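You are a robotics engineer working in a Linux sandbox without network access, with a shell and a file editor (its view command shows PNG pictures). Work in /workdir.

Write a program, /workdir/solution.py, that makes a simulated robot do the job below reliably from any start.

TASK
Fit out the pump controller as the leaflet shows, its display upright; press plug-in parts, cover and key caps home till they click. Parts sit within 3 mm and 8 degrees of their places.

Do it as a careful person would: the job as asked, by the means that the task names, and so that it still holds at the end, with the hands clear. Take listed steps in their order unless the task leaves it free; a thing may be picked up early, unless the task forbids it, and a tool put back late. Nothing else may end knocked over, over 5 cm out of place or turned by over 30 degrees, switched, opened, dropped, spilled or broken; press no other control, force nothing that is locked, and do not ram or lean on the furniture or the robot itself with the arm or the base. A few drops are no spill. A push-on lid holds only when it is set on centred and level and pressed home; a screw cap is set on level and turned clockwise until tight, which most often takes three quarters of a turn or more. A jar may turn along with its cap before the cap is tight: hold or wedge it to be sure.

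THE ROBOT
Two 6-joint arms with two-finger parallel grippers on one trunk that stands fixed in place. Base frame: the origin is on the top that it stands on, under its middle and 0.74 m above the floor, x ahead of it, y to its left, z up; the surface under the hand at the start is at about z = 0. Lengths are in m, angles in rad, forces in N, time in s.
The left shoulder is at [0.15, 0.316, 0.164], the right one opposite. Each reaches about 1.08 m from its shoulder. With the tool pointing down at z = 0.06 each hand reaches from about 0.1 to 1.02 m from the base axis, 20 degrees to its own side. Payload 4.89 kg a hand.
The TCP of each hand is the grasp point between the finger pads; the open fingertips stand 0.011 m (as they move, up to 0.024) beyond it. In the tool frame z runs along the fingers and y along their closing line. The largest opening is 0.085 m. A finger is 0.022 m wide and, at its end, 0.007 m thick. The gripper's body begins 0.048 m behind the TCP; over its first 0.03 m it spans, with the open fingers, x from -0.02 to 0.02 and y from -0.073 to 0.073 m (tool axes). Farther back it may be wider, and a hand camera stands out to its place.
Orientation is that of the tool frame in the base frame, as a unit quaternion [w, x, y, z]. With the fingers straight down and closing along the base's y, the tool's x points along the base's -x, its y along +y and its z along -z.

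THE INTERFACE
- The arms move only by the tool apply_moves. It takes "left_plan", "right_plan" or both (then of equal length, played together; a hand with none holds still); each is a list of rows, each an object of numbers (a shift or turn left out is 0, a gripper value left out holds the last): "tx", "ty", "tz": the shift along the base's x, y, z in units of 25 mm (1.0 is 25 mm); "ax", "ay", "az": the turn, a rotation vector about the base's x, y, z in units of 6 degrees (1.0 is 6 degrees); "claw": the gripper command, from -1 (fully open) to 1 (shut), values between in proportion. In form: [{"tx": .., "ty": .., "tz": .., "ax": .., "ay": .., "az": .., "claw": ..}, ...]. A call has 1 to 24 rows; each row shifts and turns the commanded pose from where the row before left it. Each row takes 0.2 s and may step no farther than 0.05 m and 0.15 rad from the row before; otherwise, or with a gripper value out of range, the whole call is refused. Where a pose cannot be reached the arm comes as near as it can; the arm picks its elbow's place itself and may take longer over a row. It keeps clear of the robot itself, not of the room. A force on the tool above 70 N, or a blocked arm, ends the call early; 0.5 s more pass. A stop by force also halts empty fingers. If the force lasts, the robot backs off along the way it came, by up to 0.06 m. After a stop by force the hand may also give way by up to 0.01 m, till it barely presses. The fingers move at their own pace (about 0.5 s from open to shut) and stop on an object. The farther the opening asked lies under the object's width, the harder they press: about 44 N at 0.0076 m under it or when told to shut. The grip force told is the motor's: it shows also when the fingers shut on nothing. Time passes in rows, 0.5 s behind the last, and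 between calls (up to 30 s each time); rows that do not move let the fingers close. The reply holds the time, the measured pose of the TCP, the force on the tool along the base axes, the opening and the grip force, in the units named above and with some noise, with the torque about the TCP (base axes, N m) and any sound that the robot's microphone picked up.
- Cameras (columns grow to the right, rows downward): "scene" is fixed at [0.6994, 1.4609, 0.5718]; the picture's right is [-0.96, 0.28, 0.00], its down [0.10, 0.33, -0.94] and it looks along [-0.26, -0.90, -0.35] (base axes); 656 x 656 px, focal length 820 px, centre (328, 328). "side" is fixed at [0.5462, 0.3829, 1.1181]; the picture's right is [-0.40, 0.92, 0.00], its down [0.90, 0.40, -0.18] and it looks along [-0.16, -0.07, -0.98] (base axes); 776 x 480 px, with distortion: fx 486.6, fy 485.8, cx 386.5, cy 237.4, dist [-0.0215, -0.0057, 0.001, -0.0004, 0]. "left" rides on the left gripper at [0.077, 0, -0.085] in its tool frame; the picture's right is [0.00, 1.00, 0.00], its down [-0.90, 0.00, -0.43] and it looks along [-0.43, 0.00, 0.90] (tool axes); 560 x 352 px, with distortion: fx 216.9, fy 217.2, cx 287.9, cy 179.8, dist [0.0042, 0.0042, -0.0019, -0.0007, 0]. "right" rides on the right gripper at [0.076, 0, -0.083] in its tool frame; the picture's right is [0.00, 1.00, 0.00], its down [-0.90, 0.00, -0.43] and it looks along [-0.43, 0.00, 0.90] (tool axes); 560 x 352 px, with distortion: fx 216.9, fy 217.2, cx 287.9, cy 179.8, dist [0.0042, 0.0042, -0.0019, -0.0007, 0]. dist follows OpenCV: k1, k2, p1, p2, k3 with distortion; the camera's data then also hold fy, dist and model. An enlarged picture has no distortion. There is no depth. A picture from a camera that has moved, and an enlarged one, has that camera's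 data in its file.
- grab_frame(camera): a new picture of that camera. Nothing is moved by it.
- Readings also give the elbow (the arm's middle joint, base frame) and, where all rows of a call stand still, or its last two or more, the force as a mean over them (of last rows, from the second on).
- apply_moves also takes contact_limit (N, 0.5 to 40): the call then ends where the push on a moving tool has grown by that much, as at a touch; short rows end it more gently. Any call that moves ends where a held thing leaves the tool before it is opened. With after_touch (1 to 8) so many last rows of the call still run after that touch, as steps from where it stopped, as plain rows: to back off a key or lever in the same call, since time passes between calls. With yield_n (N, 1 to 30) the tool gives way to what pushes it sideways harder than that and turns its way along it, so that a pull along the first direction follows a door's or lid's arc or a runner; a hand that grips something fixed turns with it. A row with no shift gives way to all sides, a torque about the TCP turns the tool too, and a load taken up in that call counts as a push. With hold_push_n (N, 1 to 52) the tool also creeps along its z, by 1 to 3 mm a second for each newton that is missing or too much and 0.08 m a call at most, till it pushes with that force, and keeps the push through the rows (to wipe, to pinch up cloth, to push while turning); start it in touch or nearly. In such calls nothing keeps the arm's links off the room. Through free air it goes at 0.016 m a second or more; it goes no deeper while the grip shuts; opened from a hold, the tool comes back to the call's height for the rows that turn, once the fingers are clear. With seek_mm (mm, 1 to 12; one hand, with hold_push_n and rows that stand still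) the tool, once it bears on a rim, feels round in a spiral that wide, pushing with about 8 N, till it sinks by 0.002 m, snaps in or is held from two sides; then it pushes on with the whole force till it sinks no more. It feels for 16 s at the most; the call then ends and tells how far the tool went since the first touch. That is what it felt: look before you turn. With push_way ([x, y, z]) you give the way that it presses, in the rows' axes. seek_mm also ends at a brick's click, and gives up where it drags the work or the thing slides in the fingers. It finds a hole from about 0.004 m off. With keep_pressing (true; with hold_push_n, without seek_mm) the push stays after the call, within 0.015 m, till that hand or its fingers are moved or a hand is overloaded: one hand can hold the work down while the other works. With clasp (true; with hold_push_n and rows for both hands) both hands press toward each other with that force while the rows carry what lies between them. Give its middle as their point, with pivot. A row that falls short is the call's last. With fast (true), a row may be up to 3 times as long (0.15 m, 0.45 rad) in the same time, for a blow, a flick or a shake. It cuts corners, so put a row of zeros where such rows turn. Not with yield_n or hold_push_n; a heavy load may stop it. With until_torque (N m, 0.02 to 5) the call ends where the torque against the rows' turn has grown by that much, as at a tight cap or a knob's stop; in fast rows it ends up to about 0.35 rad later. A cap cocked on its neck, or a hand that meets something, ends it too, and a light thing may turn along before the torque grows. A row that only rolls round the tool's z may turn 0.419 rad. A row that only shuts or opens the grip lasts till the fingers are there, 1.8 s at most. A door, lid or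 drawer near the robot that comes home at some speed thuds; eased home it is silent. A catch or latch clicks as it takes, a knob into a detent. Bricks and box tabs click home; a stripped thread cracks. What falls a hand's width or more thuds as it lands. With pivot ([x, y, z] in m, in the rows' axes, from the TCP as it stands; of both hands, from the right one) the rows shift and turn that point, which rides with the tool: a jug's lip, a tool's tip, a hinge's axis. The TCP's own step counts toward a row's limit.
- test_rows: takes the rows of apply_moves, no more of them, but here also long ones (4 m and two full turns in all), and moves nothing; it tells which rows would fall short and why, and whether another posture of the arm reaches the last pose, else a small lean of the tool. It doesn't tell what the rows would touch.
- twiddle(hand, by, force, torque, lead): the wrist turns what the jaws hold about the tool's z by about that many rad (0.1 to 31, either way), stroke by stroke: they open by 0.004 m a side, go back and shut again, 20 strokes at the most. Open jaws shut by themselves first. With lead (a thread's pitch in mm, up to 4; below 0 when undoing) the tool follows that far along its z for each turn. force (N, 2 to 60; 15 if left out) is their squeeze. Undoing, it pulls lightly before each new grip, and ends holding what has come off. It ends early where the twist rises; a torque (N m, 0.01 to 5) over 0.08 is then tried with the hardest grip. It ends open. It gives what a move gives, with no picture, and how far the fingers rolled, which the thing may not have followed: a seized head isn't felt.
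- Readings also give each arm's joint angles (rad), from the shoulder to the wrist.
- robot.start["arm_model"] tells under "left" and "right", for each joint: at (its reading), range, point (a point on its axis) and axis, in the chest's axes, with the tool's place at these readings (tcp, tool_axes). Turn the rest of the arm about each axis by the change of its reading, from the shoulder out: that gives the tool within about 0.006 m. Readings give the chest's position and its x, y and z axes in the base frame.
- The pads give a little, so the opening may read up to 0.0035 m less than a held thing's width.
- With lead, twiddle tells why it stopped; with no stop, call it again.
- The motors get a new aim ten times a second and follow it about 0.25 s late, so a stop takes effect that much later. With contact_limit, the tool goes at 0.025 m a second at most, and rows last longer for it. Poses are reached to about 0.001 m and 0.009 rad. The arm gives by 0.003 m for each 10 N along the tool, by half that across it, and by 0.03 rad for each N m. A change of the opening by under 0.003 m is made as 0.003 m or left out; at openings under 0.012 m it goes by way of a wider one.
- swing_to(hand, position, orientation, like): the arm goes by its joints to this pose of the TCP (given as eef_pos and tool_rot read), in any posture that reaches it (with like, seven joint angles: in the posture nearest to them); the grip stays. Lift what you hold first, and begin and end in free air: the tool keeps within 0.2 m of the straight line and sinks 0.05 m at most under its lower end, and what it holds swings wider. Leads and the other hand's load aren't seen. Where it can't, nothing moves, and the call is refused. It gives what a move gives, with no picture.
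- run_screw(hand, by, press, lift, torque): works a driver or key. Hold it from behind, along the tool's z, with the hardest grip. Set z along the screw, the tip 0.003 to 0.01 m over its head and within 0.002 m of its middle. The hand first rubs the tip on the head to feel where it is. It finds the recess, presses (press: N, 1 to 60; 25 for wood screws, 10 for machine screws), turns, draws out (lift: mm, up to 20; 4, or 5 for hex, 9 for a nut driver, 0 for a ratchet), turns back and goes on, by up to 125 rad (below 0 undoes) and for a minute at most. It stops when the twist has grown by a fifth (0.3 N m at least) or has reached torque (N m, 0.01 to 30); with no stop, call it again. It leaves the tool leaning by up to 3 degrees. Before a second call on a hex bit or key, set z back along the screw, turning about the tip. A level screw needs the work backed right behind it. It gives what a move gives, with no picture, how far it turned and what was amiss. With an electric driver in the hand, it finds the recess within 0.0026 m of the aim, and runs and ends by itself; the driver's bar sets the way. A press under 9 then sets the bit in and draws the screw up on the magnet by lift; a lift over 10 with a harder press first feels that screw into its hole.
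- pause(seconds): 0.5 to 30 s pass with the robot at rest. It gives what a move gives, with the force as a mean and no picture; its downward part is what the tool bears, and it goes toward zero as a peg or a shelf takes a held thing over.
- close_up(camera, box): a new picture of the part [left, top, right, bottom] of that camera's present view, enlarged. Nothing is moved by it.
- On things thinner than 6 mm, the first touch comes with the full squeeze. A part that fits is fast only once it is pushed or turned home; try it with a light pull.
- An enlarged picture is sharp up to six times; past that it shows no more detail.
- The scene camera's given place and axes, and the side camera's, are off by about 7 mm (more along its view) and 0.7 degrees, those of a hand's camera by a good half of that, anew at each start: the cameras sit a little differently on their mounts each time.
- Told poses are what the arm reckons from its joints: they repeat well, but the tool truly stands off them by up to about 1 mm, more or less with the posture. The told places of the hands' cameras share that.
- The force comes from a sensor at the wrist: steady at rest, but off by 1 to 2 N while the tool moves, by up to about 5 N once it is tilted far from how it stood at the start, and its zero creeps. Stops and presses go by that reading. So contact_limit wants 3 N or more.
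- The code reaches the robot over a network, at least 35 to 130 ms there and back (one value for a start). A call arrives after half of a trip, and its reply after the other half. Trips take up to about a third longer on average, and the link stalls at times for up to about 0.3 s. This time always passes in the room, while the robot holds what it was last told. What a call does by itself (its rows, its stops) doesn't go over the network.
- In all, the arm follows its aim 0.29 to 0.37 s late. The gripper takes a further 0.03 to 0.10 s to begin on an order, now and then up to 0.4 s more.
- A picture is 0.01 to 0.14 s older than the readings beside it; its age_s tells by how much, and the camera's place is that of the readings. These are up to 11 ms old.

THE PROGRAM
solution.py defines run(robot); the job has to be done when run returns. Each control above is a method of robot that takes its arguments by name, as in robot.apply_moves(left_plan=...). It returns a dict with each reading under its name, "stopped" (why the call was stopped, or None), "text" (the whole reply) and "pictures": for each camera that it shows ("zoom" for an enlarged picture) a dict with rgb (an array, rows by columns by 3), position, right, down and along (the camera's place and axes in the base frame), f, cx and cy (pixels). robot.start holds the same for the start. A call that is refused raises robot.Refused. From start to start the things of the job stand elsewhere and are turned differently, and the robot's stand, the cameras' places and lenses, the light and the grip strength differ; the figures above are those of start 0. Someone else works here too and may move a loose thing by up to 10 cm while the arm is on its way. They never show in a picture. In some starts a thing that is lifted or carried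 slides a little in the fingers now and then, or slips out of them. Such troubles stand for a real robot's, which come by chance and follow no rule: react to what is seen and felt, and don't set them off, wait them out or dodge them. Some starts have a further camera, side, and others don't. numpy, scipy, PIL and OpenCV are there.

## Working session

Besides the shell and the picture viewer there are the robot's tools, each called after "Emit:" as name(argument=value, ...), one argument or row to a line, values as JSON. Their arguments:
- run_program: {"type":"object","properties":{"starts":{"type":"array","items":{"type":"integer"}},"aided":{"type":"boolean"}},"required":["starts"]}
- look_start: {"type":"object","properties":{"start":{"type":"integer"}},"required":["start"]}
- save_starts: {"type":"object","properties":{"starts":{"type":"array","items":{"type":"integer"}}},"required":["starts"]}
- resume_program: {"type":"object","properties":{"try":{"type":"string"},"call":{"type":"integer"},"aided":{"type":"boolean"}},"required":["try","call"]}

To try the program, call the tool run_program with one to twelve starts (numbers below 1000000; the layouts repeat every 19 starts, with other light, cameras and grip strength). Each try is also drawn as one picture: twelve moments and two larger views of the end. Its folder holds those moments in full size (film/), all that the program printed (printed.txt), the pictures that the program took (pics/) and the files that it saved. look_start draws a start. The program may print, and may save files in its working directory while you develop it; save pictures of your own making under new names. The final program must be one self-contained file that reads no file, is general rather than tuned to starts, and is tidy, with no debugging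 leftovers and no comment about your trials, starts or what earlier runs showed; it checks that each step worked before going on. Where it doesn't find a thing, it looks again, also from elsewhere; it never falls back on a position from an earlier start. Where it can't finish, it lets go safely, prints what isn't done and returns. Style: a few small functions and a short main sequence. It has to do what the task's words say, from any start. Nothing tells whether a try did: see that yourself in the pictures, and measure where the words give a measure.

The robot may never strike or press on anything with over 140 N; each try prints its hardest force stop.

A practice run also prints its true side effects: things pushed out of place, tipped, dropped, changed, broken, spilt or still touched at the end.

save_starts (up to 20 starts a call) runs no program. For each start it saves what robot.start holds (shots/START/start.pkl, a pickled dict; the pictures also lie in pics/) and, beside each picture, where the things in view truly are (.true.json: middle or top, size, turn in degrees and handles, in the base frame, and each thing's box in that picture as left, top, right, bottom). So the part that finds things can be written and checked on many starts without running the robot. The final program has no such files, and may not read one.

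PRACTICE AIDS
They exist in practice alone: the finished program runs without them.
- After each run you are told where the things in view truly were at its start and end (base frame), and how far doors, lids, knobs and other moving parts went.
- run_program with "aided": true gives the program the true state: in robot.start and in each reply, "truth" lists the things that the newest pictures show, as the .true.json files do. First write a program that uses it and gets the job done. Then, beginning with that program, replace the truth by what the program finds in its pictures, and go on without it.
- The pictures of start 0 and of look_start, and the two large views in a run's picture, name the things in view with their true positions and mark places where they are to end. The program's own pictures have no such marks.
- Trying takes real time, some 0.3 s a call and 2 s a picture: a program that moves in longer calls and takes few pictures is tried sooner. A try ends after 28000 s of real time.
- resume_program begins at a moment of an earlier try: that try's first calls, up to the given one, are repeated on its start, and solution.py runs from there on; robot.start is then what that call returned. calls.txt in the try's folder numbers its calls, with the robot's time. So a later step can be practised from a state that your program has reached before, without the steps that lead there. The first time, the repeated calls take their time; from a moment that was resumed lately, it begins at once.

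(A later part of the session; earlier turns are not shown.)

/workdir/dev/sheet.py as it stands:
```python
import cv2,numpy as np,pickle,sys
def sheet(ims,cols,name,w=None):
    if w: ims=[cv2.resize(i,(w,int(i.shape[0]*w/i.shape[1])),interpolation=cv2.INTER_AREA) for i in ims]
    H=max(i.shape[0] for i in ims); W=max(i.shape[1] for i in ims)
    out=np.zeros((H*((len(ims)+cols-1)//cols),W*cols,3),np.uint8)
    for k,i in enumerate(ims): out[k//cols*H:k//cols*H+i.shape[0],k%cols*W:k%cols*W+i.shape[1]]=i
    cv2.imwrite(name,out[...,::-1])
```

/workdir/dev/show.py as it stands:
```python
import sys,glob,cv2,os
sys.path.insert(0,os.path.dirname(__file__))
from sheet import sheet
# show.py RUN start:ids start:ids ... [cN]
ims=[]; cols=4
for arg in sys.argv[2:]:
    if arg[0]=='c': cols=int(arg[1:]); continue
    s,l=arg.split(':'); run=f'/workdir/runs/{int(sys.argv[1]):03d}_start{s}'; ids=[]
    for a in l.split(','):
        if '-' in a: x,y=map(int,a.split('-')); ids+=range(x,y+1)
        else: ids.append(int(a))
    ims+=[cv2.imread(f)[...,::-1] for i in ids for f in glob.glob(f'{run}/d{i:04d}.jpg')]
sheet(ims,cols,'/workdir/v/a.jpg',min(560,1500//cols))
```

View /workdir/v/a.jpg

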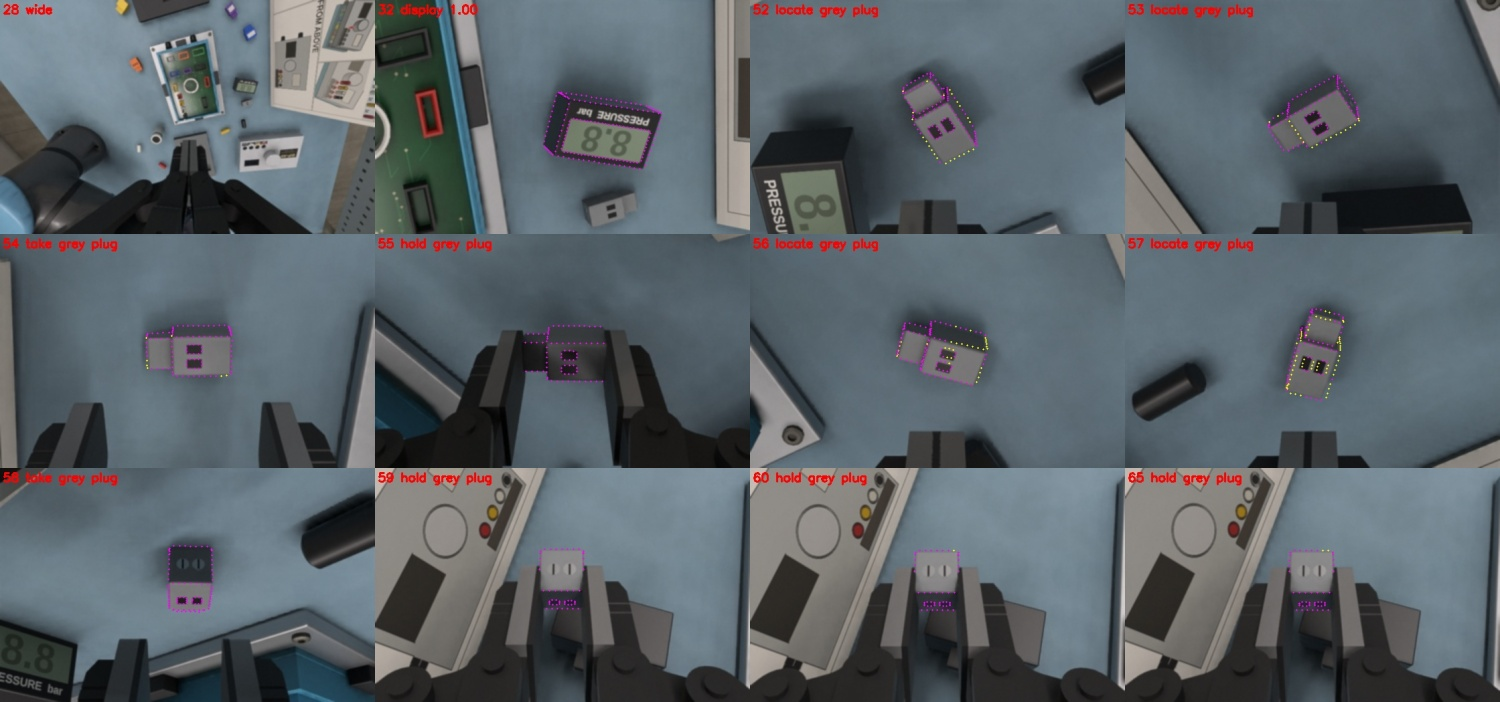

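```bash
cd /workdir && grep -n "DONE display" -A 14 runs/024_start112/log.txt | cut -c1-220; grep -c . runs/024_start112/log.txt; grep -n "cover" runs/024_start112/log.txt | sed -n '8,60p' | cut -c1-170; ls runs/024_start112/film
```

```text
228:[1099|808] DONE display cpu 108
229-[1108|815] locate cover left True ['#181', '#182'] [0.97, 0.97] (379.7,-55.2,0.0) +z off=0.0 yaw=50.5 moved [-0.4, -1.1, 0.0] [-0.1, 0.0, 0.0]
230-[1129|827] take cover left #183 a=0.98 seen [0.3, 0.1, -0.0] [0.0, -0.0, -0.1] width 39.5/40/52 tool (377.6,-57.6,82.2) -z off=0.0 yaw=5.6 held [1.1, -0.0, -0.6] [0.0, 0.0, 0.2]
231-[1135|829]   send {} stopped:  the held thing left the tool; the commanded  heard: None F [0.0, -0.1, 0.6] part in housing (25.3,34.6,120.9) +z off=0.2 yaw=-28.5 []
232-[1144|836] locate cover left False ['#184', '#185'] [0.29, 0.35] (413.2,187.7,120.9) +z off=0.2 yaw=-163.3 moved [0.0, 0.0, 0.0] [0.0, 0.0, 0.0]
233-[1148|839] wide #186 left (413.4,187.9,300.5) -z off=0.3 yaw=-153.1
234-[1148|840] identify #187 no [('cover', 0.58)] (414.8,146.1,25.0) +z off=3.0 yaw=-160.5 0.5s
235-[1153|843] wide #188 left (413.4,187.8,300.7) -z off=0.1 yaw=-63.2
236-[1160|847] wide #189 left (412.7,188.1,301.2) -z off=0.1 yaw=117.1
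237-[1164|850] wide #190 left (412.9,187.9,301.7) -z off=0.2 yaw=27.0
238-[1164|851] identify #191 no [('cover', 0.36)] (70.7,575.3,-1.3) +z off=3.9 yaw=45.4 0.5s
239-[1164|852] identify #192 no [('cover', 0.47)] (413.3,153.0,27.8) +z off=6.9 yaw=-154.5 0.5s
240-[1168|855] wide #193 left (406.1,230.7,301.6) -z off=0.2 yaw=31.4
241-[1168|856] identify #194 no [('cover', 0.43)] (53.4,582.1,1.7) +z off=5.6 yaw=-133.8 0.4s
242-[1168|857] identify #195 no [('cover', 0.46)] (411.4,156.0,31.0) +z off=1.5 yaw=-159.4 0.5s
1131
241:[1168|856] identify #194 no [('cover', 0.43)] (53.4,582.1,1.7) +z off=5.6 yaw=-133.8 0.4s
242:[1168|857] identify #195 no [('cover', 0.46)] (411.4,156.0,31.0) +z off=1.5 yaw=-159.4 0.5s
257:[1210|888] identify #211 no [('cover', 0.6)] (444.5,200.4,27.4) +z off=8.1 yaw=131.9 0.5s
259:[1214|892] identify #213 no [('cover', 0.34)] (89.1,622.3,0.6) +z off=1.9 yaw=44.2 0.5s
260:[1214|893] identify #214 no [('cover', 0.49)] (424.6,272.0,27.2) +z off=0.5 yaw=-135.1 0.5s
262:[1218|897] identify #216 no [('cover', 0.32)] (81.3,624.4,-0.2) +z off=0.4 yaw=-134.8 0.5s
263:[1218|898] identify #217 no [('cover', 0.43)] (394.2,200.2,31.5) +z off=4.9 yaw=20.0 0.4s
265:[1222|902] identify #219 no [('cover', 0.32)] (103.2,630.4,1.3) +z off=2.5 yaw=44.2 0.4s
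267:[1225|906] identify #221 no [('cover', 0.6)] (413.2,155.5,27.3) +z off=9.4 yaw=-160.9 0.6s
269:[1229|910] identify #223 no [('cover', 0.39)] (415.4,156.0,28.6) +z off=11.1 yaw=-160.3 0.5s
271:[1237|915] identify #225 no [('cover', 0.47)] (502.3,253.5,29.8) +z off=1.0 yaw=-45.3 0.5s
273:[1241|919] identify #227 no [('cover', 0.38)] (235.9,795.0,-0.9) +z off=2.4 yaw=-44.6 0.4s
275:[1244|923] identify #229 no [('cover', 0.37)] (253.9,828.2,-0.3) +z off=3.0 yaw=-48.6 0.4s
276:[1244|924] identify #230 no [('cover', 0.39)] (43.1,623.6,0.8) +z off=0.6 yaw=-45.0 0.4s
277:[1244|925] identify #231 no [('cover', 0.38)] (442.7,242.5,31.2) +z off=5.9 yaw=-43.4 0.4s
279:[1249|929] identify #233 no [('cover', 0.47)] (373.2,203.4,24.8) +z off=2.6 yaw=-144.5 0.5s
283:[1268|942] identify #237 no [('cover', 0.32)] (113.3,566.8,-0.9) +z off=3.8 yaw=-128.4 0.4s
305:[1293|969] identify #259 no [('cover', 0.46)] (199.3,712.1,-0.4) +z off=0.8 yaw=-135.9 0.4s
306:[1293|970] identify #260 no [('cover', 0.41)] (411.7,150.9,21.2) +z off=6.8 yaw=-153.8 0.5s
311:[1330|990] identify #266 no [('cover', 0.32)] (136.7,590.0,-0.7) +z off=2.6 yaw=65.7 0.4s
312:[1330|991] identify #267 no [('cover', 0.64)] (409.2,154.4,27.1) +z off=10.3 yaw=-157.5 0.5s
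314:[1334|995] identify #269 no [('cover', 0.35)] (76.1,586.0,-1.3) +z off=3.6 yaw=49.0 0.4s
315:[1334|996] identify #270 no [('cover', 0.45)] (397.4,244.6,26.4) +z off=3.6 yaw=34.1 0.5s
317:[1338|1000] identify #272 no [('cover', 0.21)] (-172.5,432.6,0.3) +z off=2.2 yaw=47.2 0.4s
319:[1342|1004] identify #274 no [('cover', 0.46)] (417.2,146.1,25.3) +z off=4.0 yaw=-161.9 0.5s
321:[1346|1008] identify #276 no [('cover', 0.48)] (418.0,151.1,30.7) +z off=3.3 yaw=-160.7 0.4s
323:[1350|1012] identify #278 no [('cover', 0.36)] (176.9,692.5,-0.5) +z off=0.5 yaw=45.6 0.5s
324:[1350|1013] identify #279 no [('cover', 0.37)] (413.6,156.2,28.9) +z off=1.9 yaw=-158.0 0.4s
326:[1354|1017] identify #281 no [('cover', 0.54)] (411.5,154.2,27.4) +z off=3.2 yaw=19.9 0.5s
328:[1357|1021] identify #283 no [('cover', 0.42)] (421.8,129.8,26.8) +z off=1.4 yaw=21.7 0.4s
343:[1388|1046] identify #298 no [('cover', 0.29)] (59.2,581.3,0.0) +z off=0.0 yaw=-138.8 0.4s
348:[1408|1059] identify #303 no [('cover', 0.47)] (957.1,820.1,0.0) +z off=0.0 yaw=-45.1 0.5s
351:[1415|1066] identify #306 no [('cover', 0.29)] (-143.3,318.8,-0.0) +z off=0.0 yaw=5.1 0.4s
357:[1436|1084] identify #312 no [('cover', 0.48)] (65.0,589.5,1.5) +z off=3.4 yaw=-135.4 0.4s
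358:[1436|1085] identify #313 no [('cover', 0.48)] (413.5,157.0,29.9) +z off=3.5 yaw=-159.0 0.5s
364:[1461|1102] identify #319 no [('cover', 0.32)] (66.9,589.7,0.8) +z off=5.1 yaw=37.2 0.4s
365:[1461|1103] identify #320 no [('cover', 0.44)] (413.8,157.5,30.1) +z off=4.7 yaw=-158.4 0.4s
367:[1464|1107] identify #322 no [('cover', 0.47)] (54.5,582.1,1.8) +z off=5.8 yaw=-132.1 0.4s
368:[1464|1108] identify #323 no [('cover', 0.45)] (413.2,157.9,30.5) +z off=4.0 yaw=-159.2 0.5s
383:[1507|1139] identify #339 no [('cover', 0.37)] (443.5,168.9,27.7) +z off=2.8 yaw=-167.5 0.4s
385:[1510|1143] identify #341 no [('cover', 0.35)] (98.4,622.8,-0.9) +z off=3.6 yaw=42.0 0.5s
386:[1510|1144] identify #342 no [('cover', 0.45)] (431.9,258.6,24.9) +z off=2.1 yaw=-134.3 0.4s
388:[1514|1148] identify #344 no [('cover', 0.36)] (82.1,625.3,0.6) +z off=0.5 yaw=45.1 0.4s
389:[1514|1149] identify #345 no [('cover', 0.41)] (394.1,201.2,31.0) +z off=5.4 yaw=18.5 0.4s
391:[1519|1153] identify #347 no [('cover', 0.36)] (99.0,625.6,0.6) +z off=2.8 yaw=42.2 0.4s
393:[1522|1157] identify #349 no [('cover', 0.58)] (412.6,156.2,25.5) +z off=8.9 yaw=-160.4 0.4s
395:[1525|1161] identify #351 no [('cover', 0.39)] (418.4,147.4,28.2) +z off=8.6 yaw=-155.8 0.5s
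397:[1533|1166] identify #353 no [('cover', 0.38)] (502.9,251.2,30.8) +z off=2.6 yaw=-46.7 0.5s
399:[1537|1170] identify #355 no [('cover', 0.38)] (234.2,797.9,-0.1) +z off=0.1 yaw=134.3 0.4s
401:[1540|1174] identify #357 no [('cover', 0.37)] (47.6,621.8,1.0) +z off=1.3 yaw=-44.8 0.5s
402:[1540|1175] identify #358 no [('cover', 0.35)] (257.1,830.3,0.1) +z off=0.7 yaw=-49.3 0.4s
403:[1540|1176] identify #359 no [('cover', 0.35)] (445.9,231.2,0.8) +z off=1.9 yaw=135.8 0.6s
405:[1545|1180] identify #361 no [('cover', 0.44)] (399.1,156.0,28.8) +z off=6.2 yaw=-164.4 0.4s
00_0s.png
01_76s.png
02_169s.png
03_325s.png
04_621s.png
05_857s.png
06_1179s.png
07_1613s.png
08_2201s.png
09_2570s.png
10_3007s.png
11_3357s.png
```

```bash
cd /workdir && cat dev/check.py dev/drops.py; for r in 17 18 19 20 21 22 24; do python3 dev/drops.py $r 2>/dev/null | head -30; done
```

```text
# summary of a run: mishaps and stops by start
import sys,glob,re,collections
for d in sorted(glob.glob(f'/workdir/runs/{int(sys.argv[1]):03d}_start*'),key=lambda d:int(d.split('start')[1])):
    L=open(d+'/printed.txt').read().splitlines()
    c=collections.Counter(re.sub(r'stopped in row \d+ \((\w+) hand\): ',r'',l).split(';')[0] for l in L)
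    print(d.split('_')[1],'|',' | '.join((f'{n}x ' if n>1 else '')+l for l,n in c.items()))
import glob,re,sys
for f in sorted(glob.glob('runs/02[0-9]_start*/log.txt')+glob.glob('runs/01[78]_start*/log.txt')):
    if len(sys.argv)>1 and int(f[5:8])<int(sys.argv[1]): continue
    L=open(f).read().splitlines()
    for i,l in enumerate(L):
        if '  send' in l and 'left the tool' in l or '  send' in l and 'thing left' in l or ('  send' in l and 'eft the' in l):
            prev=[x for x in L[:i] if ' take ' in x and 'MISHAP' not in x]; 
            nxt=[x for x in L[i:] if ' locate ' in x and 'True' in x]
            m=re.search(r'part in housing (\(.*?\))',l); t0=float(l[1:].split('|')[0])
            tk=re.search(r'take (.*?) (left|right).*width (\S+).*off=(\S+)',prev[-1]); n=re.search(r'\] (\(.*?\) .. off=\S+)',nxt[0])
            print(f[5:-8],tk.group(1),tk.group(3),'lean',tk.group(4),'at',m and m.group(1),'->',n.group(1),f"{float(nxt[0][1:].split('|')[0])-t0:.0f}s")
017_start0 display 30.0/30/42 lean 0.2 at (31.4,84.7,76.9) -> (463.3,138.2,0.0) +z off=0.0 12s
017_start13 green plug 24.0/24/36 lean 34.9 at (-168.4,-194.9,30.1) -> (340.1,445.2,7.0) +x off=0.0 12s
018_start1 green plug 24.0/24/36 lean 34.8 at (-112.0,-113.4,24.7) -> (420.2,395.3,7.0) -x off=0.0 25s
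018_start1 yellow fuse 18.0/18/30 lean 35.1 at (-133.6,135.4,47.5) -> (606.5,221.4,6.0) +x off=0.0 26s
020_start1 grey plug 13.9/14/26 lean 10.1 at (159.8,26.9,32.1) -> (313.1,97.0,7.0) +x off=0.0 9s
020_start1 green plug 24.0/24/36 lean 34.9 at (-114.4,-105.7,83.1) -> (302.4,326.2,7.0) +x off=0.0 26s
020_start10 orange plug 14.0/14/26 lean 0.1 at (-149.6,-103.9,70.7) -> (431.5,426.5,0.0) +z off=0.0 24s
020_start10 green plug 23.9/24/36 lean 10.0 at (-109.0,146.9,90.7) -> (582.0,178.7,12.0) +y off=0.0 24s
020_start13 flow module 16.0/16/28 lean 35.1 at (59.2,143.7,87.5) -> (475.4,83.9,6.0) +x off=0.0 24s
020_start13 white key cap 26.0/26/38 lean 43.9 at (161.2,77.8,34.6) -> (313.4,11.6,2.8) +x off=9.3 14s
020_start16 yellow key cap 12.5/12/24 lean 0.3 at (-8.3,53.7,124.8) -> (545.3,136.9,6.0) +x off=0.0 25s
020_start17 grey plug 14.0/14/26 lean 35.4 at (-179.6,-129.7,83.1) -> (307.4,459.0,7.0) +x off=0.0 25s
020_start17 black key cap 12.0/12/24 lean 10.0 at (168.6,67.9,87.5) -> (339.8,-19.6,6.0) +x off=0.0 30s
020_start17 red key cap 12.0/12/24 lean 35.1 at (-131.7,-127.7,85.3) -> (387.4,479.0,6.0) +x off=0.0 37s
020_start18 flow module 12.0/12/24 lean 0.0 at (-367.1,-15.1,30.6) -> (660.4,502.6,7.0) +x off=0.0 9s
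020_start18 black key cap 12.0/12/24 lean 34.7 at (42.4,147.5,85.6) -> (516.7,143.9,6.0) +x off=0.0 32s
022_start19 yellow fuse 18.0/18/30 lean 34.8 at (-156.9,-154.1,52.1) -> (411.3,453.2,6.0) +x off=0.0 26s
022_start21 red key cap 25.6/26/38 lean 35.0 at (35.4,121.0,30.7) -> (544.6,-363.1,6.0) +x off=0.0 32s
022_start22 blue relay 20.6/21/33 lean 35.1 at (-60.4,154.5,87.5) -> (465.6,80.7,6.5) +x off=0.0 24s
022_start22 flow module 16.1/16/28 lean 35.0 at (-97.2,131.1,84.1) -> (460.4,145.1,8.0) +y off=0.0 25s
022_start22 flow module 16.1/16/28 lean 35.0 at (23.9,96.9,32.6) -> (459.4,141.8,8.0) +y off=0.0 71s
022_start22 yellow key cap 25.9/26/31 lean 10.5 at (118.6,136.2,88.5) -> (400.4,-45.2,6.0) +x off=0.0 31s
022_start24 black relay 14.0/14/26 lean 0.3 at (-132.4,-91.5,69.7) -> (416.4,456.0,7.0) +x off=0.0 80s
022_start24 white key cap 12.3/12/24 lean 34.8 at (144.9,155.3,85.0) -> (436.9,-43.1,6.0) +x off=0.0 22s
022_start27 cover 40.8/40/52 lean 0.3 at (157.0,143.0,111.3) -> (409.4,15.0,5.1) +z off=6.1 8s
023_start42 orange plug 14.1/14/26 lean 0.2 at (-168.7,-87.7,69.8) -> (454.5,476.1,0.0) +z off=0.0 31s
023_start42 blue relay 20.7/21/33 lean 9.9 at (16.1,179.6,89.4) -> (529.1,85.9,6.5) +x off=0.0 8s
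023_start42 black relay 14.1/14/26 lean 0.3 at (-34.5,30.3,45.9) -> (393.2,271.9,20.0) +z off=0.4 100s
023_start50 flow module 16.1/16/28 lean 10.0 at (-170.8,-156.6,57.1) -> (417.8,419.9,6.0) +x off=0.0 22s
023_start50 white key cap 12.1/12/24 lean 34.3 at (197.6,94.6,25.2) -> (348.7,46.8,8.1) +x off=7.3 8s
018_start1 green plug 24.0/24/36 lean 34.8 at (-112.0,-113.4,24.7) -> (420.2,395.3,7.0) -x off=0.0 25s
018_start1 yellow fuse 18.0/18/30 lean 35.1 at (-133.6,135.4,47.5) -> (606.5,221.4,6.0) +x off=0.0 26s
020_start1 grey plug 13.9/14/26 lean 10.1 at (159.8,26.9,32.1) -> (313.1,97.0,7.0) +x off=0.0 9s
020_start1 green plug 24.0/24/36 lean 34.9 at (-114.4,-105.7,83.1) -> (302.4,326.2,7.0) +x off=0.0 26s
020_start10 orange plug 14.0/14/26 lean 0.1 at (-149.6,-103.9,70.7) -> (431.5,426.5,0.0) +z off=0.0 24s
020_start10 green plug 23.9/24/36 lean 10.0 at (-109.0,146.9,90.7) -> (582.0,178.7,12.0) +y off=0.0 24s
020_start13 flow module 16.0/16/28 lean 35.1 at (59.2,143.7,87.5) -> (475.4,83.9,6.0) +x off=0.0 24s
020_start13 white key cap 26.0/26/38 lean 43.9 at (161.2,77.8,34.6) -> (313.4,11.6,2.8) +x off=9.3 14s
020_start16 yellow key cap 12.5/12/24 lean 0.3 at (-8.3,53.7,124.8) -> (545.3,136.9,6.0) +x off=0.0 25s
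020_start17 grey plug 14.0/14/26 lean 35.4 at (-179.6,-129.7,83.1) -> (307.4,459.0,7.0) +x off=0.0 25s
020_start17 black key cap 12.0/12/24 lean 10.0 at (168.6,67.9,87.5) -> (339.8,-19.6,6.0) +x off=0.0 30s
020_start17 red key cap 12.0/12/24 lean 35.1 at (-131.7,-127.7,85.3) -> (387.4,479.0,6.0) +x off=0.0 37s
020_start18 flow module 12.0/12/24 lean 0.0 at (-367.1,-15.1,30.6) -> (660.4,502.6,7.0) +x off=0.0 9s
020_start18 black key cap 12.0/12/24 lean 34.7 at (42.4,147.5,85.6) -> (516.7,143.9,6.0) +x off=0.0 32s
022_start19 yellow fuse 18.0/18/30 lean 34.8 at (-156.9,-154.1,52.1) -> (411.3,453.2,6.0) +x off=0.0 26s
022_start21 red key cap 25.6/26/38 lean 35.0 at (35.4,121.0,30.7) -> (544.6,-363.1,6.0) +x off=0.0 32s
022_start22 blue relay 20.6/21/33 lean 35.1 at (-60.4,154.5,87.5) -> (465.6,80.7,6.5) +x off=0.0 24s
022_start22 flow module 16.1/16/28 lean 35.0 at (-97.2,131.1,84.1) -> (460.4,145.1,8.0) +y off=0.0 25s
022_start22 flow module 16.1/16/28 lean 35.0 at (23.9,96.9,32.6) -> (459.4,141.8,8.0) +y off=0.0 71s
022_start22 yellow key cap 25.9/26/31 lean 10.5 at (118.6,136.2,88.5) -> (400.4,-45.2,6.0) +x off=0.0 31s
022_start24 black relay 14.0/14/26 lean 0.3 at (-132.4,-91.5,69.7) -> (416.4,456.0,7.0) +x off=0.0 80s
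022_start24 white key cap 12.3/12/24 lean 34.8 at (144.9,155.3,85.0) -> (436.9,-43.1,6.0) +x off=0.0 22s
022_start27 cover 40.8/40/52 lean 0.3 at (157.0,143.0,111.3) -> (409.4,15.0,5.1) +z off=6.1 8s
023_start42 orange plug 14.1/14/26 lean 0.2 at (-168.7,-87.7,69.8) -> (454.5,476.1,0.0) +z off=0.0 31s
023_start42 blue relay 20.7/21/33 lean 9.9 at (16.1,179.6,89.4) -> (529.1,85.9,6.5) +x off=0.0 8s
023_start42 black relay 14.1/14/26 lean 0.3 at (-34.5,30.3,45.9) -> (393.2,271.9,20.0) +z off=0.4 100s
023_start50 flow module 16.1/16/28 lean 10.0 at (-170.8,-156.6,57.1) -> (417.8,419.9,6.0) +x off=0.0 22s
023_start50 white key cap 12.1/12/24 lean 34.3 at (197.6,94.6,25.2) -> (348.7,46.8,8.1) +x off=7.3 8s
024_start105 orange plug 14.0/14/26 lean 0.9 at (-109.9,-55.2,70.7) -> (419.4,422.4,0.0) +z off=0.0 23s
024_start105 blue relay 20.8/21/33 lean 44.8 at (-161.2,139.2,80.8) -> (605.0,236.1,6.5) +x off=0.0 25s
020_start1 grey plug 13.9/14/26 lean 10.1 at (159.8,26.9,32.1) -> (313.1,97.0,7.0) +x off=0.0 9s
020_start1 green plug 24.0/24/36 lean 34.9 at (-114.4,-105.7,83.1) -> (302.4,326.2,7.0) +x off=0.0 26s
020_start10 orange plug 14.0/14/26 lean 0.1 at (-149.6,-103.9,70.7) -> (431.5,426.5,0.0) +z off=0.0 24s
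020_start10 green plug 23.9/24/36 lean 10.0 at (-109.0,146.9,90.7) -> (582.0,178.7,12.0) +y off=0.0 24s
020_start13 flow module 16.0/16/28 lean 35.1 at (59.2,143.7,87.5) -> (475.4,83.9,6.0) +x off=0.0 24s
020_start13 white key cap 26.0/26/38 lean 43.9 at (161.2,77.8,34.6) -> (313.4,11.6,2.8) +x off=9.3 14s
020_start16 yellow key cap 12.5/12/24 lean 0.3 at (-8.3,53.7,124.8) -> (545.3,136.9,6.0) +x off=0.0 25s
020_start17 grey plug 14.0/14/26 lean 35.4 at (-179.6,-129.7,83.1) -> (307.4,459.0,7.0) +x off=0.0 25s
020_start17 black key cap 12.0/12/24 lean 10.0 at (168.6,67.9,87.5) -> (339.8,-19.6,6.0) +x off=0.0 30s
020_start17 red key cap 12.0/12/24 lean 35.1 at (-131.7,-127.7,85.3) -> (387.4,479.0,6.0) +x off=0.0 37s
020_start18 flow module 12.0/12/24 lean 0.0 at (-367.1,-15.1,30.6) -> (660.4,502.6,7.0) +x off=0.0 9s
020_start18 black key cap 12.0/12/24 lean 34.7 at (42.4,147.5,85.6) -> (516.7,143.9,6.0) +x off=0.0 32s
022_start19 yellow fuse 18.0/18/30 lean 34.8 at (-156.9,-154.1,52.1) -> (411.3,453.2,6.0) +x off=0.0 26s
022_start21 red key cap 25.6/26/38 lean 35.0 at (35.4,121.0,30.7) -> (544.6,-363.1,6.0) +x off=0.0 32s
022_start22 blue relay 20.6/21/33 lean 35.1 at (-60.4,154.5,87.5) -> (465.6,80.7,6.5) +x off=0.0 24s
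022_start22 flow module 16.1/16/28 lean 35.0 at (-97.2,131.1,84.1) -> (460.4,145.1,8.0) +y off=0.0 25s
022_start22 flow module 16.1/16/28 lean 35.0 at (23.9,96.9,32.6) -> (459.4,141.8,8.0) +y off=0.0 71s
022_start22 yellow key cap 25.9/26/31 lean 10.5 at (118.6,136.2,88.5) -> (400.4,-45.2,6.0) +x off=0.0 31s
022_start24 black relay 14.0/14/26 lean 0.3 at (-132.4,-91.5,69.7) -> (416.4,456.0,7.0) +x off=0.0 80s
022_start24 white key cap 12.3/12/24 lean 34.8 at (144.9,155.3,85.0) -> (436.9,-43.1,6.0) +x off=0.0 22s
022_start27 cover 40.8/40/52 lean 0.3 at (157.0,143.0,111.3) -> (409.4,15.0,5.1) +z off=6.1 8s
023_start42 orange plug 14.1/14/26 lean 0.2 at (-168.7,-87.7,69.8) -> (454.5,476.1,0.0) +z off=0.0 31s
023_start42 blue relay 20.7/21/33 lean 9.9 at (16.1,179.6,89.4) -> (529.1,85.9,6.5) +x off=0.0 8s
023_start42 black relay 14.1/14/26 lean 0.3 at (-34.5,30.3,45.9) -> (393.2,271.9,20.0) +z off=0.4 100s
023_start50 flow module 16.1/16/28 lean 10.0 at (-170.8,-156.6,57.1) -> (417.8,419.9,6.0) +x off=0.0 22s
023_start50 white key cap 12.1/12/24 lean 34.3 at (197.6,94.6,25.2) -> (348.7,46.8,8.1) +x off=7.3 8s
024_start105 orange plug 14.0/14/26 lean 0.9 at (-109.9,-55.2,70.7) -> (419.4,422.4,0.0) +z off=0.0 23s
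024_start105 blue relay 20.8/21/33 lean 44.8 at (-161.2,139.2,80.8) -> (605.0,236.1,6.5) +x off=0.0 25s
024_start105 yellow fuse 18.0/18/30 lean 35.0 at (-92.7,131.3,64.9) -> (510.5,127.1,9.0) +y off=0.0 24s
024_start105 black key cap 12.5/12/24 lean 0.4 at (271.6,-113.5,32.2) -> (53.0,119.8,6.0) +x off=0.0 34s
020_start1 grey plug 13.9/14/26 lean 10.1 at (159.8,26.9,32.1) -> (313.1,97.0,7.0) +x off=0.0 9s
020_start1 green plug 24.0/24/36 lean 34.9 at (-114.4,-105.7,83.1) -> (302.4,326.2,7.0) +x off=0.0 26s
020_start10 orange plug 14.0/14/26 lean 0.1 at (-149.6,-103.9,70.7) -> (431.5,426.5,0.0) +z off=0.0 24s
020_start10 green plug 23.9/24/36 lean 10.0 at (-109.0,146.9,90.7) -> (582.0,178.7,12.0) +y off=0.0 24s
020_start13 flow module 16.0/16/28 lean 35.1 at (59.2,143.7,87.5) -> (475.4,83.9,6.0) +x off=0.0 24s
020_start13 white key cap 26.0/26/38 lean 43.9 at (161.2,77.8,34.6) -> (313.4,11.6,2.8) +x off=9.3 14s
020_start16 yellow key cap 12.5/12/24 lean 0.3 at (-8.3,53.7,124.8) -> (545.3,136.9,6.0) +x off=0.0 25s
020_start17 grey plug 14.0/14/26 lean 35.4 at (-179.6,-129.7,83.1) -> (307.4,459.0,7.0) +x off=0.0 25s
020_start17 black key cap 12.0/12/24 lean 10.0 at (168.6,67.9,87.5) -> (339.8,-19.6,6.0) +x off=0.0 30s
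020_start17 red key cap 12.0/12/24 lean 35.1 at (-131.7,-127.7,85.3) -> (387.4,479.0,6.0) +x off=0.0 37s
020_start18 flow module 12.0/12/24 lean 0.0 at (-367.1,-15.1,30.6) -> (660.4,502.6,7.0) +x off=0.0 9s
020_start18 black key cap 12.0/12/24 lean 34.7 at (42.4,147.5,85.6) -> (516.7,143.9,6.0) +x off=0.0 32s
022_start19 yellow fuse 18.0/18/30 lean 34.8 at (-156.9,-154.1,52.1) -> (411.3,453.2,6.0) +x off=0.0 26s
022_start21 red key cap 25.6/26/38 lean 35.0 at (35.4,121.0,30.7) -> (544.6,-363.1,6.0) +x off=0.0 32s
022_start22 blue relay 20.6/21/33 lean 35.1 at (-60.4,154.5,87.5) -> (465.6,80.7,6.5) +x off=0.0 24s
022_start22 flow module 16.1/16/28 lean 35.0 at (-97.2,131.1,84.1) -> (460.4,145.1,8.0) +y off=0.0 25s
022_start22 flow module 16.1/16/28 lean 35.0 at (23.9,96.9,32.6) -> (459.4,141.8,8.0) +y off=0.0 71s
022_start22 yellow key cap 25.9/26/31 lean 10.5 at (118.6,136.2,88.5) -> (400.4,-45.2,6.0) +x off=0.0 31s
022_start24 black relay 14.0/14/26 lean 0.3 at (-132.4,-91.5,69.7) -> (416.4,456.0,7.0) +x off=0.0 80s
022_start24 white key cap 12.3/12/24 lean 34.8 at (144.9,155.3,85.0) -> (436.9,-43.1,6.0) +x off=0.0 22s
022_start27 cover 40.8/40/52 lean 0.3 at (157.0,143.0,111.3) -> (409.4,15.0,5.1) +z off=6.1 8s
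023_start42 orange plug 14.1/14/26 lean 0.2 at (-168.7,-87.7,69.8) -> (454.5,476.1,0.0) +z off=0.0 31s
023_start42 blue relay 20.7/21/33 lean 9.9 at (16.1,179.6,89.4) -> (529.1,85.9,6.5) +x off=0.0 8s
023_start42 black relay 14.1/14/26 lean 0.3 at (-34.5,30.3,45.9) -> (393.2,271.9,20.0) +z off=0.4 100s
023_start50 flow module 16.1/16/28 lean 10.0 at (-170.8,-156.6,57.1) -> (417.8,419.9,6.0) +x off=0.0 22s
023_start50 white key cap 12.1/12/24 lean 34.3 at (197.6,94.6,25.2) -> (348.7,46.8,8.1) +x off=7.3 8s
024_start105 orange plug 14.0/14/26 lean 0.9 at (-109.9,-55.2,70.7) -> (419.4,422.4,0.0) +z off=0.0 23s
024_start105 blue relay 20.8/21/33 lean 44.8 at (-161.2,139.2,80.8) -> (605.0,236.1,6.5) +x off=0.0 25s
024_start105 yellow fuse 18.0/18/30 lean 35.0 at (-92.7,131.3,64.9) -> (510.5,127.1,9.0) +y off=0.0 24s
024_start105 black key cap 12.5/12/24 lean 0.4 at (271.6,-113.5,32.2) -> (53.0,119.8,6.0) +x off=0.0 34s
022_start19 yellow fuse 18.0/18/30 lean 34.8 at (-156.9,-154.1,52.1) -> (411.3,453.2,6.0) +x off=0.0 26s
022_start21 red key cap 25.6/26/38 lean 35.0 at (35.4,121.0,30.7) -> (544.6,-363.1,6.0) +x off=0.0 32s
022_start22 blue relay 20.6/21/33 lean 35.1 at (-60.4,154.5,87.5) -> (465.6,80.7,6.5) +x off=0.0 24s
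022_start22 flow module 16.1/16/28 lean 35.0 at (-97.2,131.1,84.1) -> (460.4,145.1,8.0) +y off=0.0 25s
022_start22 flow module 16.1/16/28 lean 35.0 at (23.9,96.9,32.6) -> (459.4,141.8,8.0) +y off=0.0 71s
022_start22 yellow key cap 25.9/26/31 lean 10.5 at (118.6,136.2,88.5) -> (400.4,-45.2,6.0) +x off=0.0 31s
022_start24 black relay 14.0/14/26 lean 0.3 at (-132.4,-91.5,69.7) -> (416.4,456.0,7.0) +x off=0.0 80s
022_start24 white key cap 12.3/12/24 lean 34.8 at (144.9,155.3,85.0) -> (436.9,-43.1,6.0) +x off=0.0 22s
022_start27 cover 40.8/40/52 lean 0.3 at (157.0,143.0,111.3) -> (409.4,15.0,5.1) +z off=6.1 8s
023_start42 orange plug 14.1/14/26 lean 0.2 at (-168.7,-87.7,69.8) -> (454.5,476.1,0.0) +z off=0.0 31s
023_start42 blue relay 20.7/21/33 lean 9.9 at (16.1,179.6,89.4) -> (529.1,85.9,6.5) +x off=0.0 8s
023_start42 black relay 14.1/14/26 lean 0.3 at (-34.5,30.3,45.9) -> (393.2,271.9,20.0) +z off=0.4 100s
023_start50 flow module 16.1/16/28 lean 10.0 at (-170.8,-156.6,57.1) -> (417.8,419.9,6.0) +x off=0.0 22s
023_start50 white key cap 12.1/12/24 lean 34.3 at (197.6,94.6,25.2) -> (348.7,46.8,8.1) +x off=7.3 8s
024_start105 orange plug 14.0/14/26 lean 0.9 at (-109.9,-55.2,70.7) -> (419.4,422.4,0.0) +z off=0.0 23s
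024_start105 blue relay 20.8/21/33 lean 44.8 at (-161.2,139.2,80.8) -> (605.0,236.1,6.5) +x off=0.0 25s
024_start105 yellow fuse 18.0/18/30 lean 35.0 at (-92.7,131.3,64.9) -> (510.5,127.1,9.0) +y off=0.0 24s
024_start105 black key cap 12.5/12/24 lean 0.4 at (271.6,-113.5,32.2) -> (53.0,119.8,6.0) +x off=0.0 34s
024_start105 yellow key cap 12.5/12/24 lean 35.1 at (-122.1,-124.4,85.2) -> (461.4,350.9,6.0) +x off=0.0 27s
024_start111 grey plug 14.0/14/26 lean 10.7 at (78.1,134.9,88.5) -> (429.3,68.8,29.0) -z off=0.0 8s
024_start111 green plug 24.0/24/36 lean 34.8 at (-86.6,143.0,88.6) -> (524.1,96.0,12.0) -y off=0.0 24s
024_start111 black relay 13.6/14/26 lean 0.1 at (-205.4,-142.2,30.5) -> (449.4,474.4,0.0) +z off=0.0 8s
024_start112 green plug 24.1/24/36 lean 34.9 at (-253.3,-85.7,83.3) -> (440.4,534.3,7.0) +x off=0.0 24s
024_start112 cover 39.5/40/52 lean 0.0 at (25.3,34.6,120.9) -> (230.5,-73.5,6.0) +x off=0.0 57s
022_start19 yellow fuse 18.0/18/30 lean 34.8 at (-156.9,-154.1,52.1) -> (411.3,453.2,6.0) +x off=0.0 26s
022_start21 red key cap 25.6/26/38 lean 35.0 at (35.4,121.0,30.7) -> (544.6,-363.1,6.0) +x off=0.0 32s
022_start22 blue relay 20.6/21/33 lean 35.1 at (-60.4,154.5,87.5) -> (465.6,80.7,6.5) +x off=0.0 24s
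022_start22 flow module 16.1/16/28 lean 35.0 at (-97.2,131.1,84.1) -> (460.4,145.1,8.0) +y off=0.0 25s
022_start22 flow module 16.1/16/28 lean 35.0 at (23.9,96.9,32.6) -> (459.4,141.8,8.0) +y off=0.0 71s
022_start22 yellow key cap 25.9/26/31 lean 10.5 at (118.6,136.2,88.5) -> (400.4,-45.2,6.0) +x off=0.0 31s
022_start24 black relay 14.0/14/26 lean 0.3 at (-132.4,-91.5,69.7) -> (416.4,456.0,7.0) +x off=0.0 80s
022_start24 white key cap 12.3/12/24 lean 34.8 at (144.9,155.3,85.0) -> (436.9,-43.1,6.0) +x off=0.0 22s
022_start27 cover 40.8/40/52 lean 0.3 at (157.0,143.0,111.3) -> (409.4,15.0,5.1) +z off=6.1 8s
023_start42 orange plug 14.1/14/26 lean 0.2 at (-168.7,-87.7,69.8) -> (454.5,476.1,0.0) +z off=0.0 31s
023_start42 blue relay 20.7/21/33 lean 9.9 at (16.1,179.6,89.4) -> (529.1,85.9,6.5) +x off=0.0 8s
023_start42 black relay 14.1/14/26 lean 0.3 at (-34.5,30.3,45.9) -> (393.2,271.9,20.0) +z off=0.4 100s
023_start50 flow module 16.1/16/28 lean 10.0 at (-170.8,-156.6,57.1) -> (417.8,419.9,6.0) +x off=0.0 22s
023_start50 white key cap 12.1/12/24 lean 34.3 at (197.6,94.6,25.2) -> (348.7,46.8,8.1) +x off=7.3 8s
024_start105 orange plug 14.0/14/26 lean 0.9 at (-109.9,-55.2,70.7) -> (419.4,422.4,0.0) +z off=0.0 23s
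024_start105 blue relay 20.8/21/33 lean 44.8 at (-161.2,139.2,80.8) -> (605.0,236.1,6.5) +x off=0.0 25s
024_start105 yellow fuse 18.0/18/30 lean 35.0 at (-92.7,131.3,64.9) -> (510.5,127.1,9.0) +y off=0.0 24s
024_start105 black key cap 12.5/12/24 lean 0.4 at (271.6,-113.5,32.2) -> (53.0,119.8,6.0) +x off=0.0 34s
024_start105 yellow key cap 12.5/12/24 lean 35.1 at (-122.1,-124.4,85.2) -> (461.4,350.9,6.0) +x off=0.0 27s
024_start111 grey plug 14.0/14/26 lean 10.7 at (78.1,134.9,88.5) -> (429.3,68.8,29.0) -z off=0.0 8s
024_start111 green plug 24.0/24/36 lean 34.8 at (-86.6,143.0,88.6) -> (524.1,96.0,12.0) -y off=0.0 24s
024_start111 black relay 13.6/14/26 lean 0.1 at (-205.4,-142.2,30.5) -> (449.4,474.4,0.0) +z off=0.0 8s
024_start112 green plug 24.1/24/36 lean 34.9 at (-253.3,-85.7,83.3) -> (440.4,534.3,7.0) +x off=0.0 24s
024_start112 cover 39.5/40/52 lean 0.0 at (25.3,34.6,120.9) -> (230.5,-73.5,6.0) +x off=0.0 57s
024_start105 orange plug 14.0/14/26 lean 0.9 at (-109.9,-55.2,70.7) -> (419.4,422.4,0.0) +z off=0.0 23s
024_start105 blue relay 20.8/21/33 lean 44.8 at (-161.2,139.2,80.8) -> (605.0,236.1,6.5) +x off=0.0 25s
024_start105 yellow fuse 18.0/18/30 lean 35.0 at (-92.7,131.3,64.9) -> (510.5,127.1,9.0) +y off=0.0 24s
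024_start105 black key cap 12.5/12/24 lean 0.4 at (271.6,-113.5,32.2) -> (53.0,119.8,6.0) +x off=0.0 34s
024_start105 yellow key cap 12.5/12/24 lean 35.1 at (-122.1,-124.4,85.2) -> (461.4,350.9,6.0) +x off=0.0 27s
024_start111 grey plug 14.0/14/26 lean 10.7 at (78.1,134.9,88.5) -> (429.3,68.8,29.0) -z off=0.0 8s
024_start111 green plug 24.0/24/36 lean 34.8 at (-86.6,143.0,88.6) -> (524.1,96.0,12.0) -y off=0.0 24s
024_start111 black relay 13.6/14/26 lean 0.1 at (-205.4,-142.2,30.5) -> (449.4,474.4,0.0) +z off=0.0 8s
024_start112 green plug 24.1/24/36 lean 34.9 at (-253.3,-85.7,83.3) -> (440.4,534.3,7.0) +x off=0.0 24s
024_start112 cover 39.5/40/52 lean 0.0 at (25.3,34.6,120.9) -> (230.5,-73.5,6.0) +x off=0.0 57s
```

```bash
cd /workdir && python3 dev/show.py 24 112:184,185,186,187,188,189,190,192,193,195,221,267 c4; cat dev/rep.py; cat dev/st.py
```

```text
# replay of dumped views
from fake import *
import glob
from sheet import sheet
class Cam: pass
def load(run,start,n):
    D=pickle.load(open(glob.glob(f'runs/{run:03d}_start{start}/v{n:04d}_*.pkl')[0],'rb')); return build(D)
def build(D):
    things={t.name:t for t in [housing(),*furnishings(),*parts_in_order()]}; V=[]
    for d in D['views']:
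        v=View.__new__(View); v.camera=Cam(); v.camera.mount=d['mount']; v.camera.mat=d['mat']; v.told=d['told']; v.focal=d['focal']; v.principal=d['principal']; v.grain=d['grain']
        v.rgb=cv2.imdecode(d['rgb'],1).astype(np.float32); v.size=np.array(v.rgb.shape[1::-1])
        v.blinds=[(things[n].shape if n else Shape([[*r[:6],r[6]] for r in t]),p) for t,p,n in d['blinds']]; V.append(v)
    D['views']=V; D['part']=things[D['name']]; return D
def zoom(view,shape,poses,k=3,half=85,gain=1.0,text=''):
    c=view.pixels(place(poses[0],shape.middle)); x0,y0=np.clip((c-half).astype(int),0,view.size-2*half)
    im=cv2.resize((255*np.clip(view.rgb[y0:y0+2*half,x0:x0+2*half]/255*gain,0,1)**0.7).astype(np.uint8),None,fx=k,fy=k,interpolation=cv2.INTER_CUBIC)
    for pose,col in zip(poses,[(255,0,255),(0,255,0),(255,255,0)]):
        pts=view.edges(shape,pose)[0]; pts=pts[view.shows(pts,shape)]
        for u,v in (view.pixels(pts)-[x0,y0]+.5)*k-.5: cv2.circle(im,(int(round(u)),int(round(v))),1,col,-1)
    cv2.putText(im,text,(4,20),0,0.6,(255,0,0),2); return im
# bench from a state dump: st.load(run,start,calls=None)
from fake import *
import glob,re
def state(run,start,calls=None):
    fs=sorted(glob.glob(f'runs/{run:03d}_start{start}/state*.pkl'),key=lambda f:int(re.findall(r'state(\d+)',f)[0]))
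    if calls==0: S=dict(poses=pickle.load(open(f'runs/{run:03d}_start{start}/poses.pkl','rb')),fitted=[])
    else: S=pickle.load(open([f for f in fs if calls is None or int(re.findall(r'state(\d+)',f)[0])<=calls][-1],'rb'))
    b=make(start%19,S['poses'])
    for p in b.parts: p.is_fitted=p.name in S['fitted']
    b.put_housing(b.housing.pose); return b
def thing(b,name): return next(t for t in b.things if t.name==name)
def gaps(b,arm,tool,opening,but=None,limit=15):
    skin=place(tool,gripper_skin(round(opening))); balls=arm.links(tool[None])[0][0]; out={}
    for o in b.obstacles(arm,but):
        d=o.distance(skin); e=o.distance(balls)-arm.RADII; e[:arm.NEAR_BASE]=99
        if d.min()<limit: out[getattr(o,'name','arm')]=(round(float(d.min()),1),gripper_skin(round(opening))[d.argmin()].round().tolist())
        if e.min()<limit+10: out[getattr(o,'name','arm')+'/ball']=(round(float(e.min()),1),int(e.argmin()))
    return out
```

View /workdir/v/a.jpg

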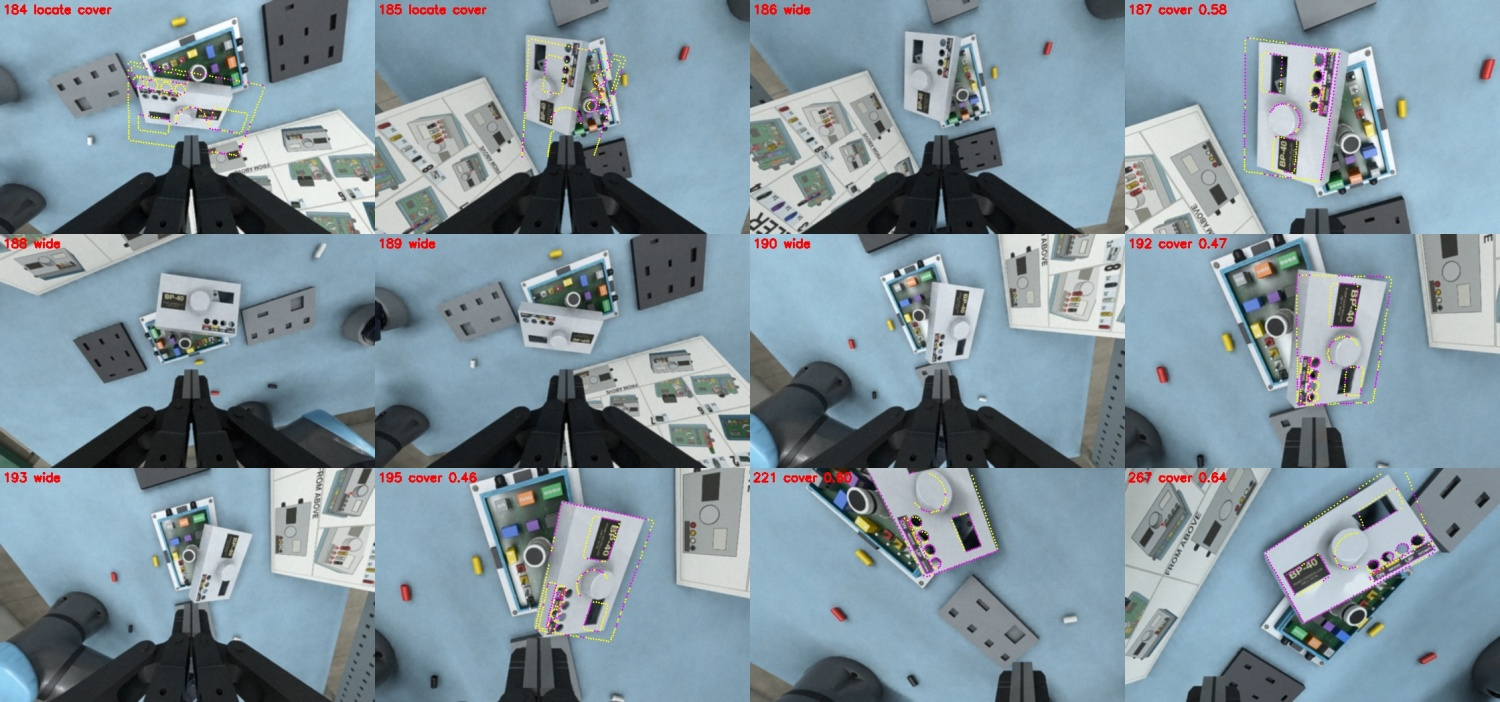

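```bash
cd /workdir && cat dev/fake.py; ls runs/024_start112/pics | sed -n '400,406p'; ls runs/024_start112/pics | wc -l; f=$(ls runs/024_start112/pics/*.json | sed -n 200p); cat $f; echo; sed -n '835,842p' runs/024_start112/calls.txt | cut -c1-200; ls runs/024_start112/state*
```

```text
import sys,pickle,os,copy,time; sys.path.insert(0,'/workdir'); sys.path.insert(0,'/workdir/dev'); os.chdir('/workdir')
import core; from core import *
np.set_printoptions(precision=1,suppress=True,linewidth=200)
class Fake:
    def __init__(s,start): s.start=pickle.load(open(f'shots/{start}/start.pkl','rb'))
    def test_rows(s,**k): return {}
def setpose(arm,pose,opening=85): arm.pose=arm.aim=pose; arm.opening=opening
Arm.follow=lambda self,poses:setpose(self,poses[-1],self.opening)
Arm.send=lambda self,poses,**k:setpose(self,poses[-1],self.opening) if poses else None
Arm.grip=lambda self,o:setpose(self,self.pose,o)
def make(start,poses):
    b=Bench(Fake(start))
    for t in b.things: t.pose=poses.get(t.name)
    b.put_housing(b.housing.pose); c=b.housing.centre(); b.arms.sort(key=lambda a:norm(a.base-c))
    for a in b.arms: setpose(a,a.stance(a.bearing(a.pose[:3,3]),360,400))
    make_way(b,b.arms[0]); setpose(b.arms[0],lookouts(b.arms[0],c,100)[0]); return b
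def why(b,arm,tool,opening,but=None):
    return {getattr(o,'name','arm'):round(float(g),1) for o in b.obstacles(arm,but) for g in [arm.room([tool],opening,[o])[0]] if g<arm.room([tool],opening,[])[0]-1e-6 and g<5}, arm.room([tool],opening,[])[0].round(1)
1296_zoom.png
1301_zoom.json
1301_zoom.png
1305_zoom.json
1305_zoom.png
1306_zoom.json
1306_zoom.png
2242
{"position": [0.1874, -0.2039, 0.1936], "right": [-0.9861, -0.1664, -0.0017], "down": [-0.1505, 0.888, 0.4344], "along": [-0.0708, 0.4287, -0.9007], "f": 998.3, "cx": 596.2, "cy": 3.7, "age_s": 0.046}
835 1143.8 s apply_moves
836 1143.9 s close_up
837 1146.6 s test_rows
838 1148.1 s apply_moves
839 1148.2 s close_up
840 1148.4 s close_up
841 1149.1 s test_rows
842 1152.8 s apply_moves
runs/024_start112/state214.pkl
runs/024_start112/state272.pkl
runs/024_start112/state363.pkl
runs/024_start112/state449.pkl
runs/024_start112/state566.pkl
runs/024_start112/state625.pkl
runs/024_start112/state683.pkl
runs/024_start112/state741.pkl
runs/024_start112/state777.pkl
runs/024_start112/state808.pkl
```

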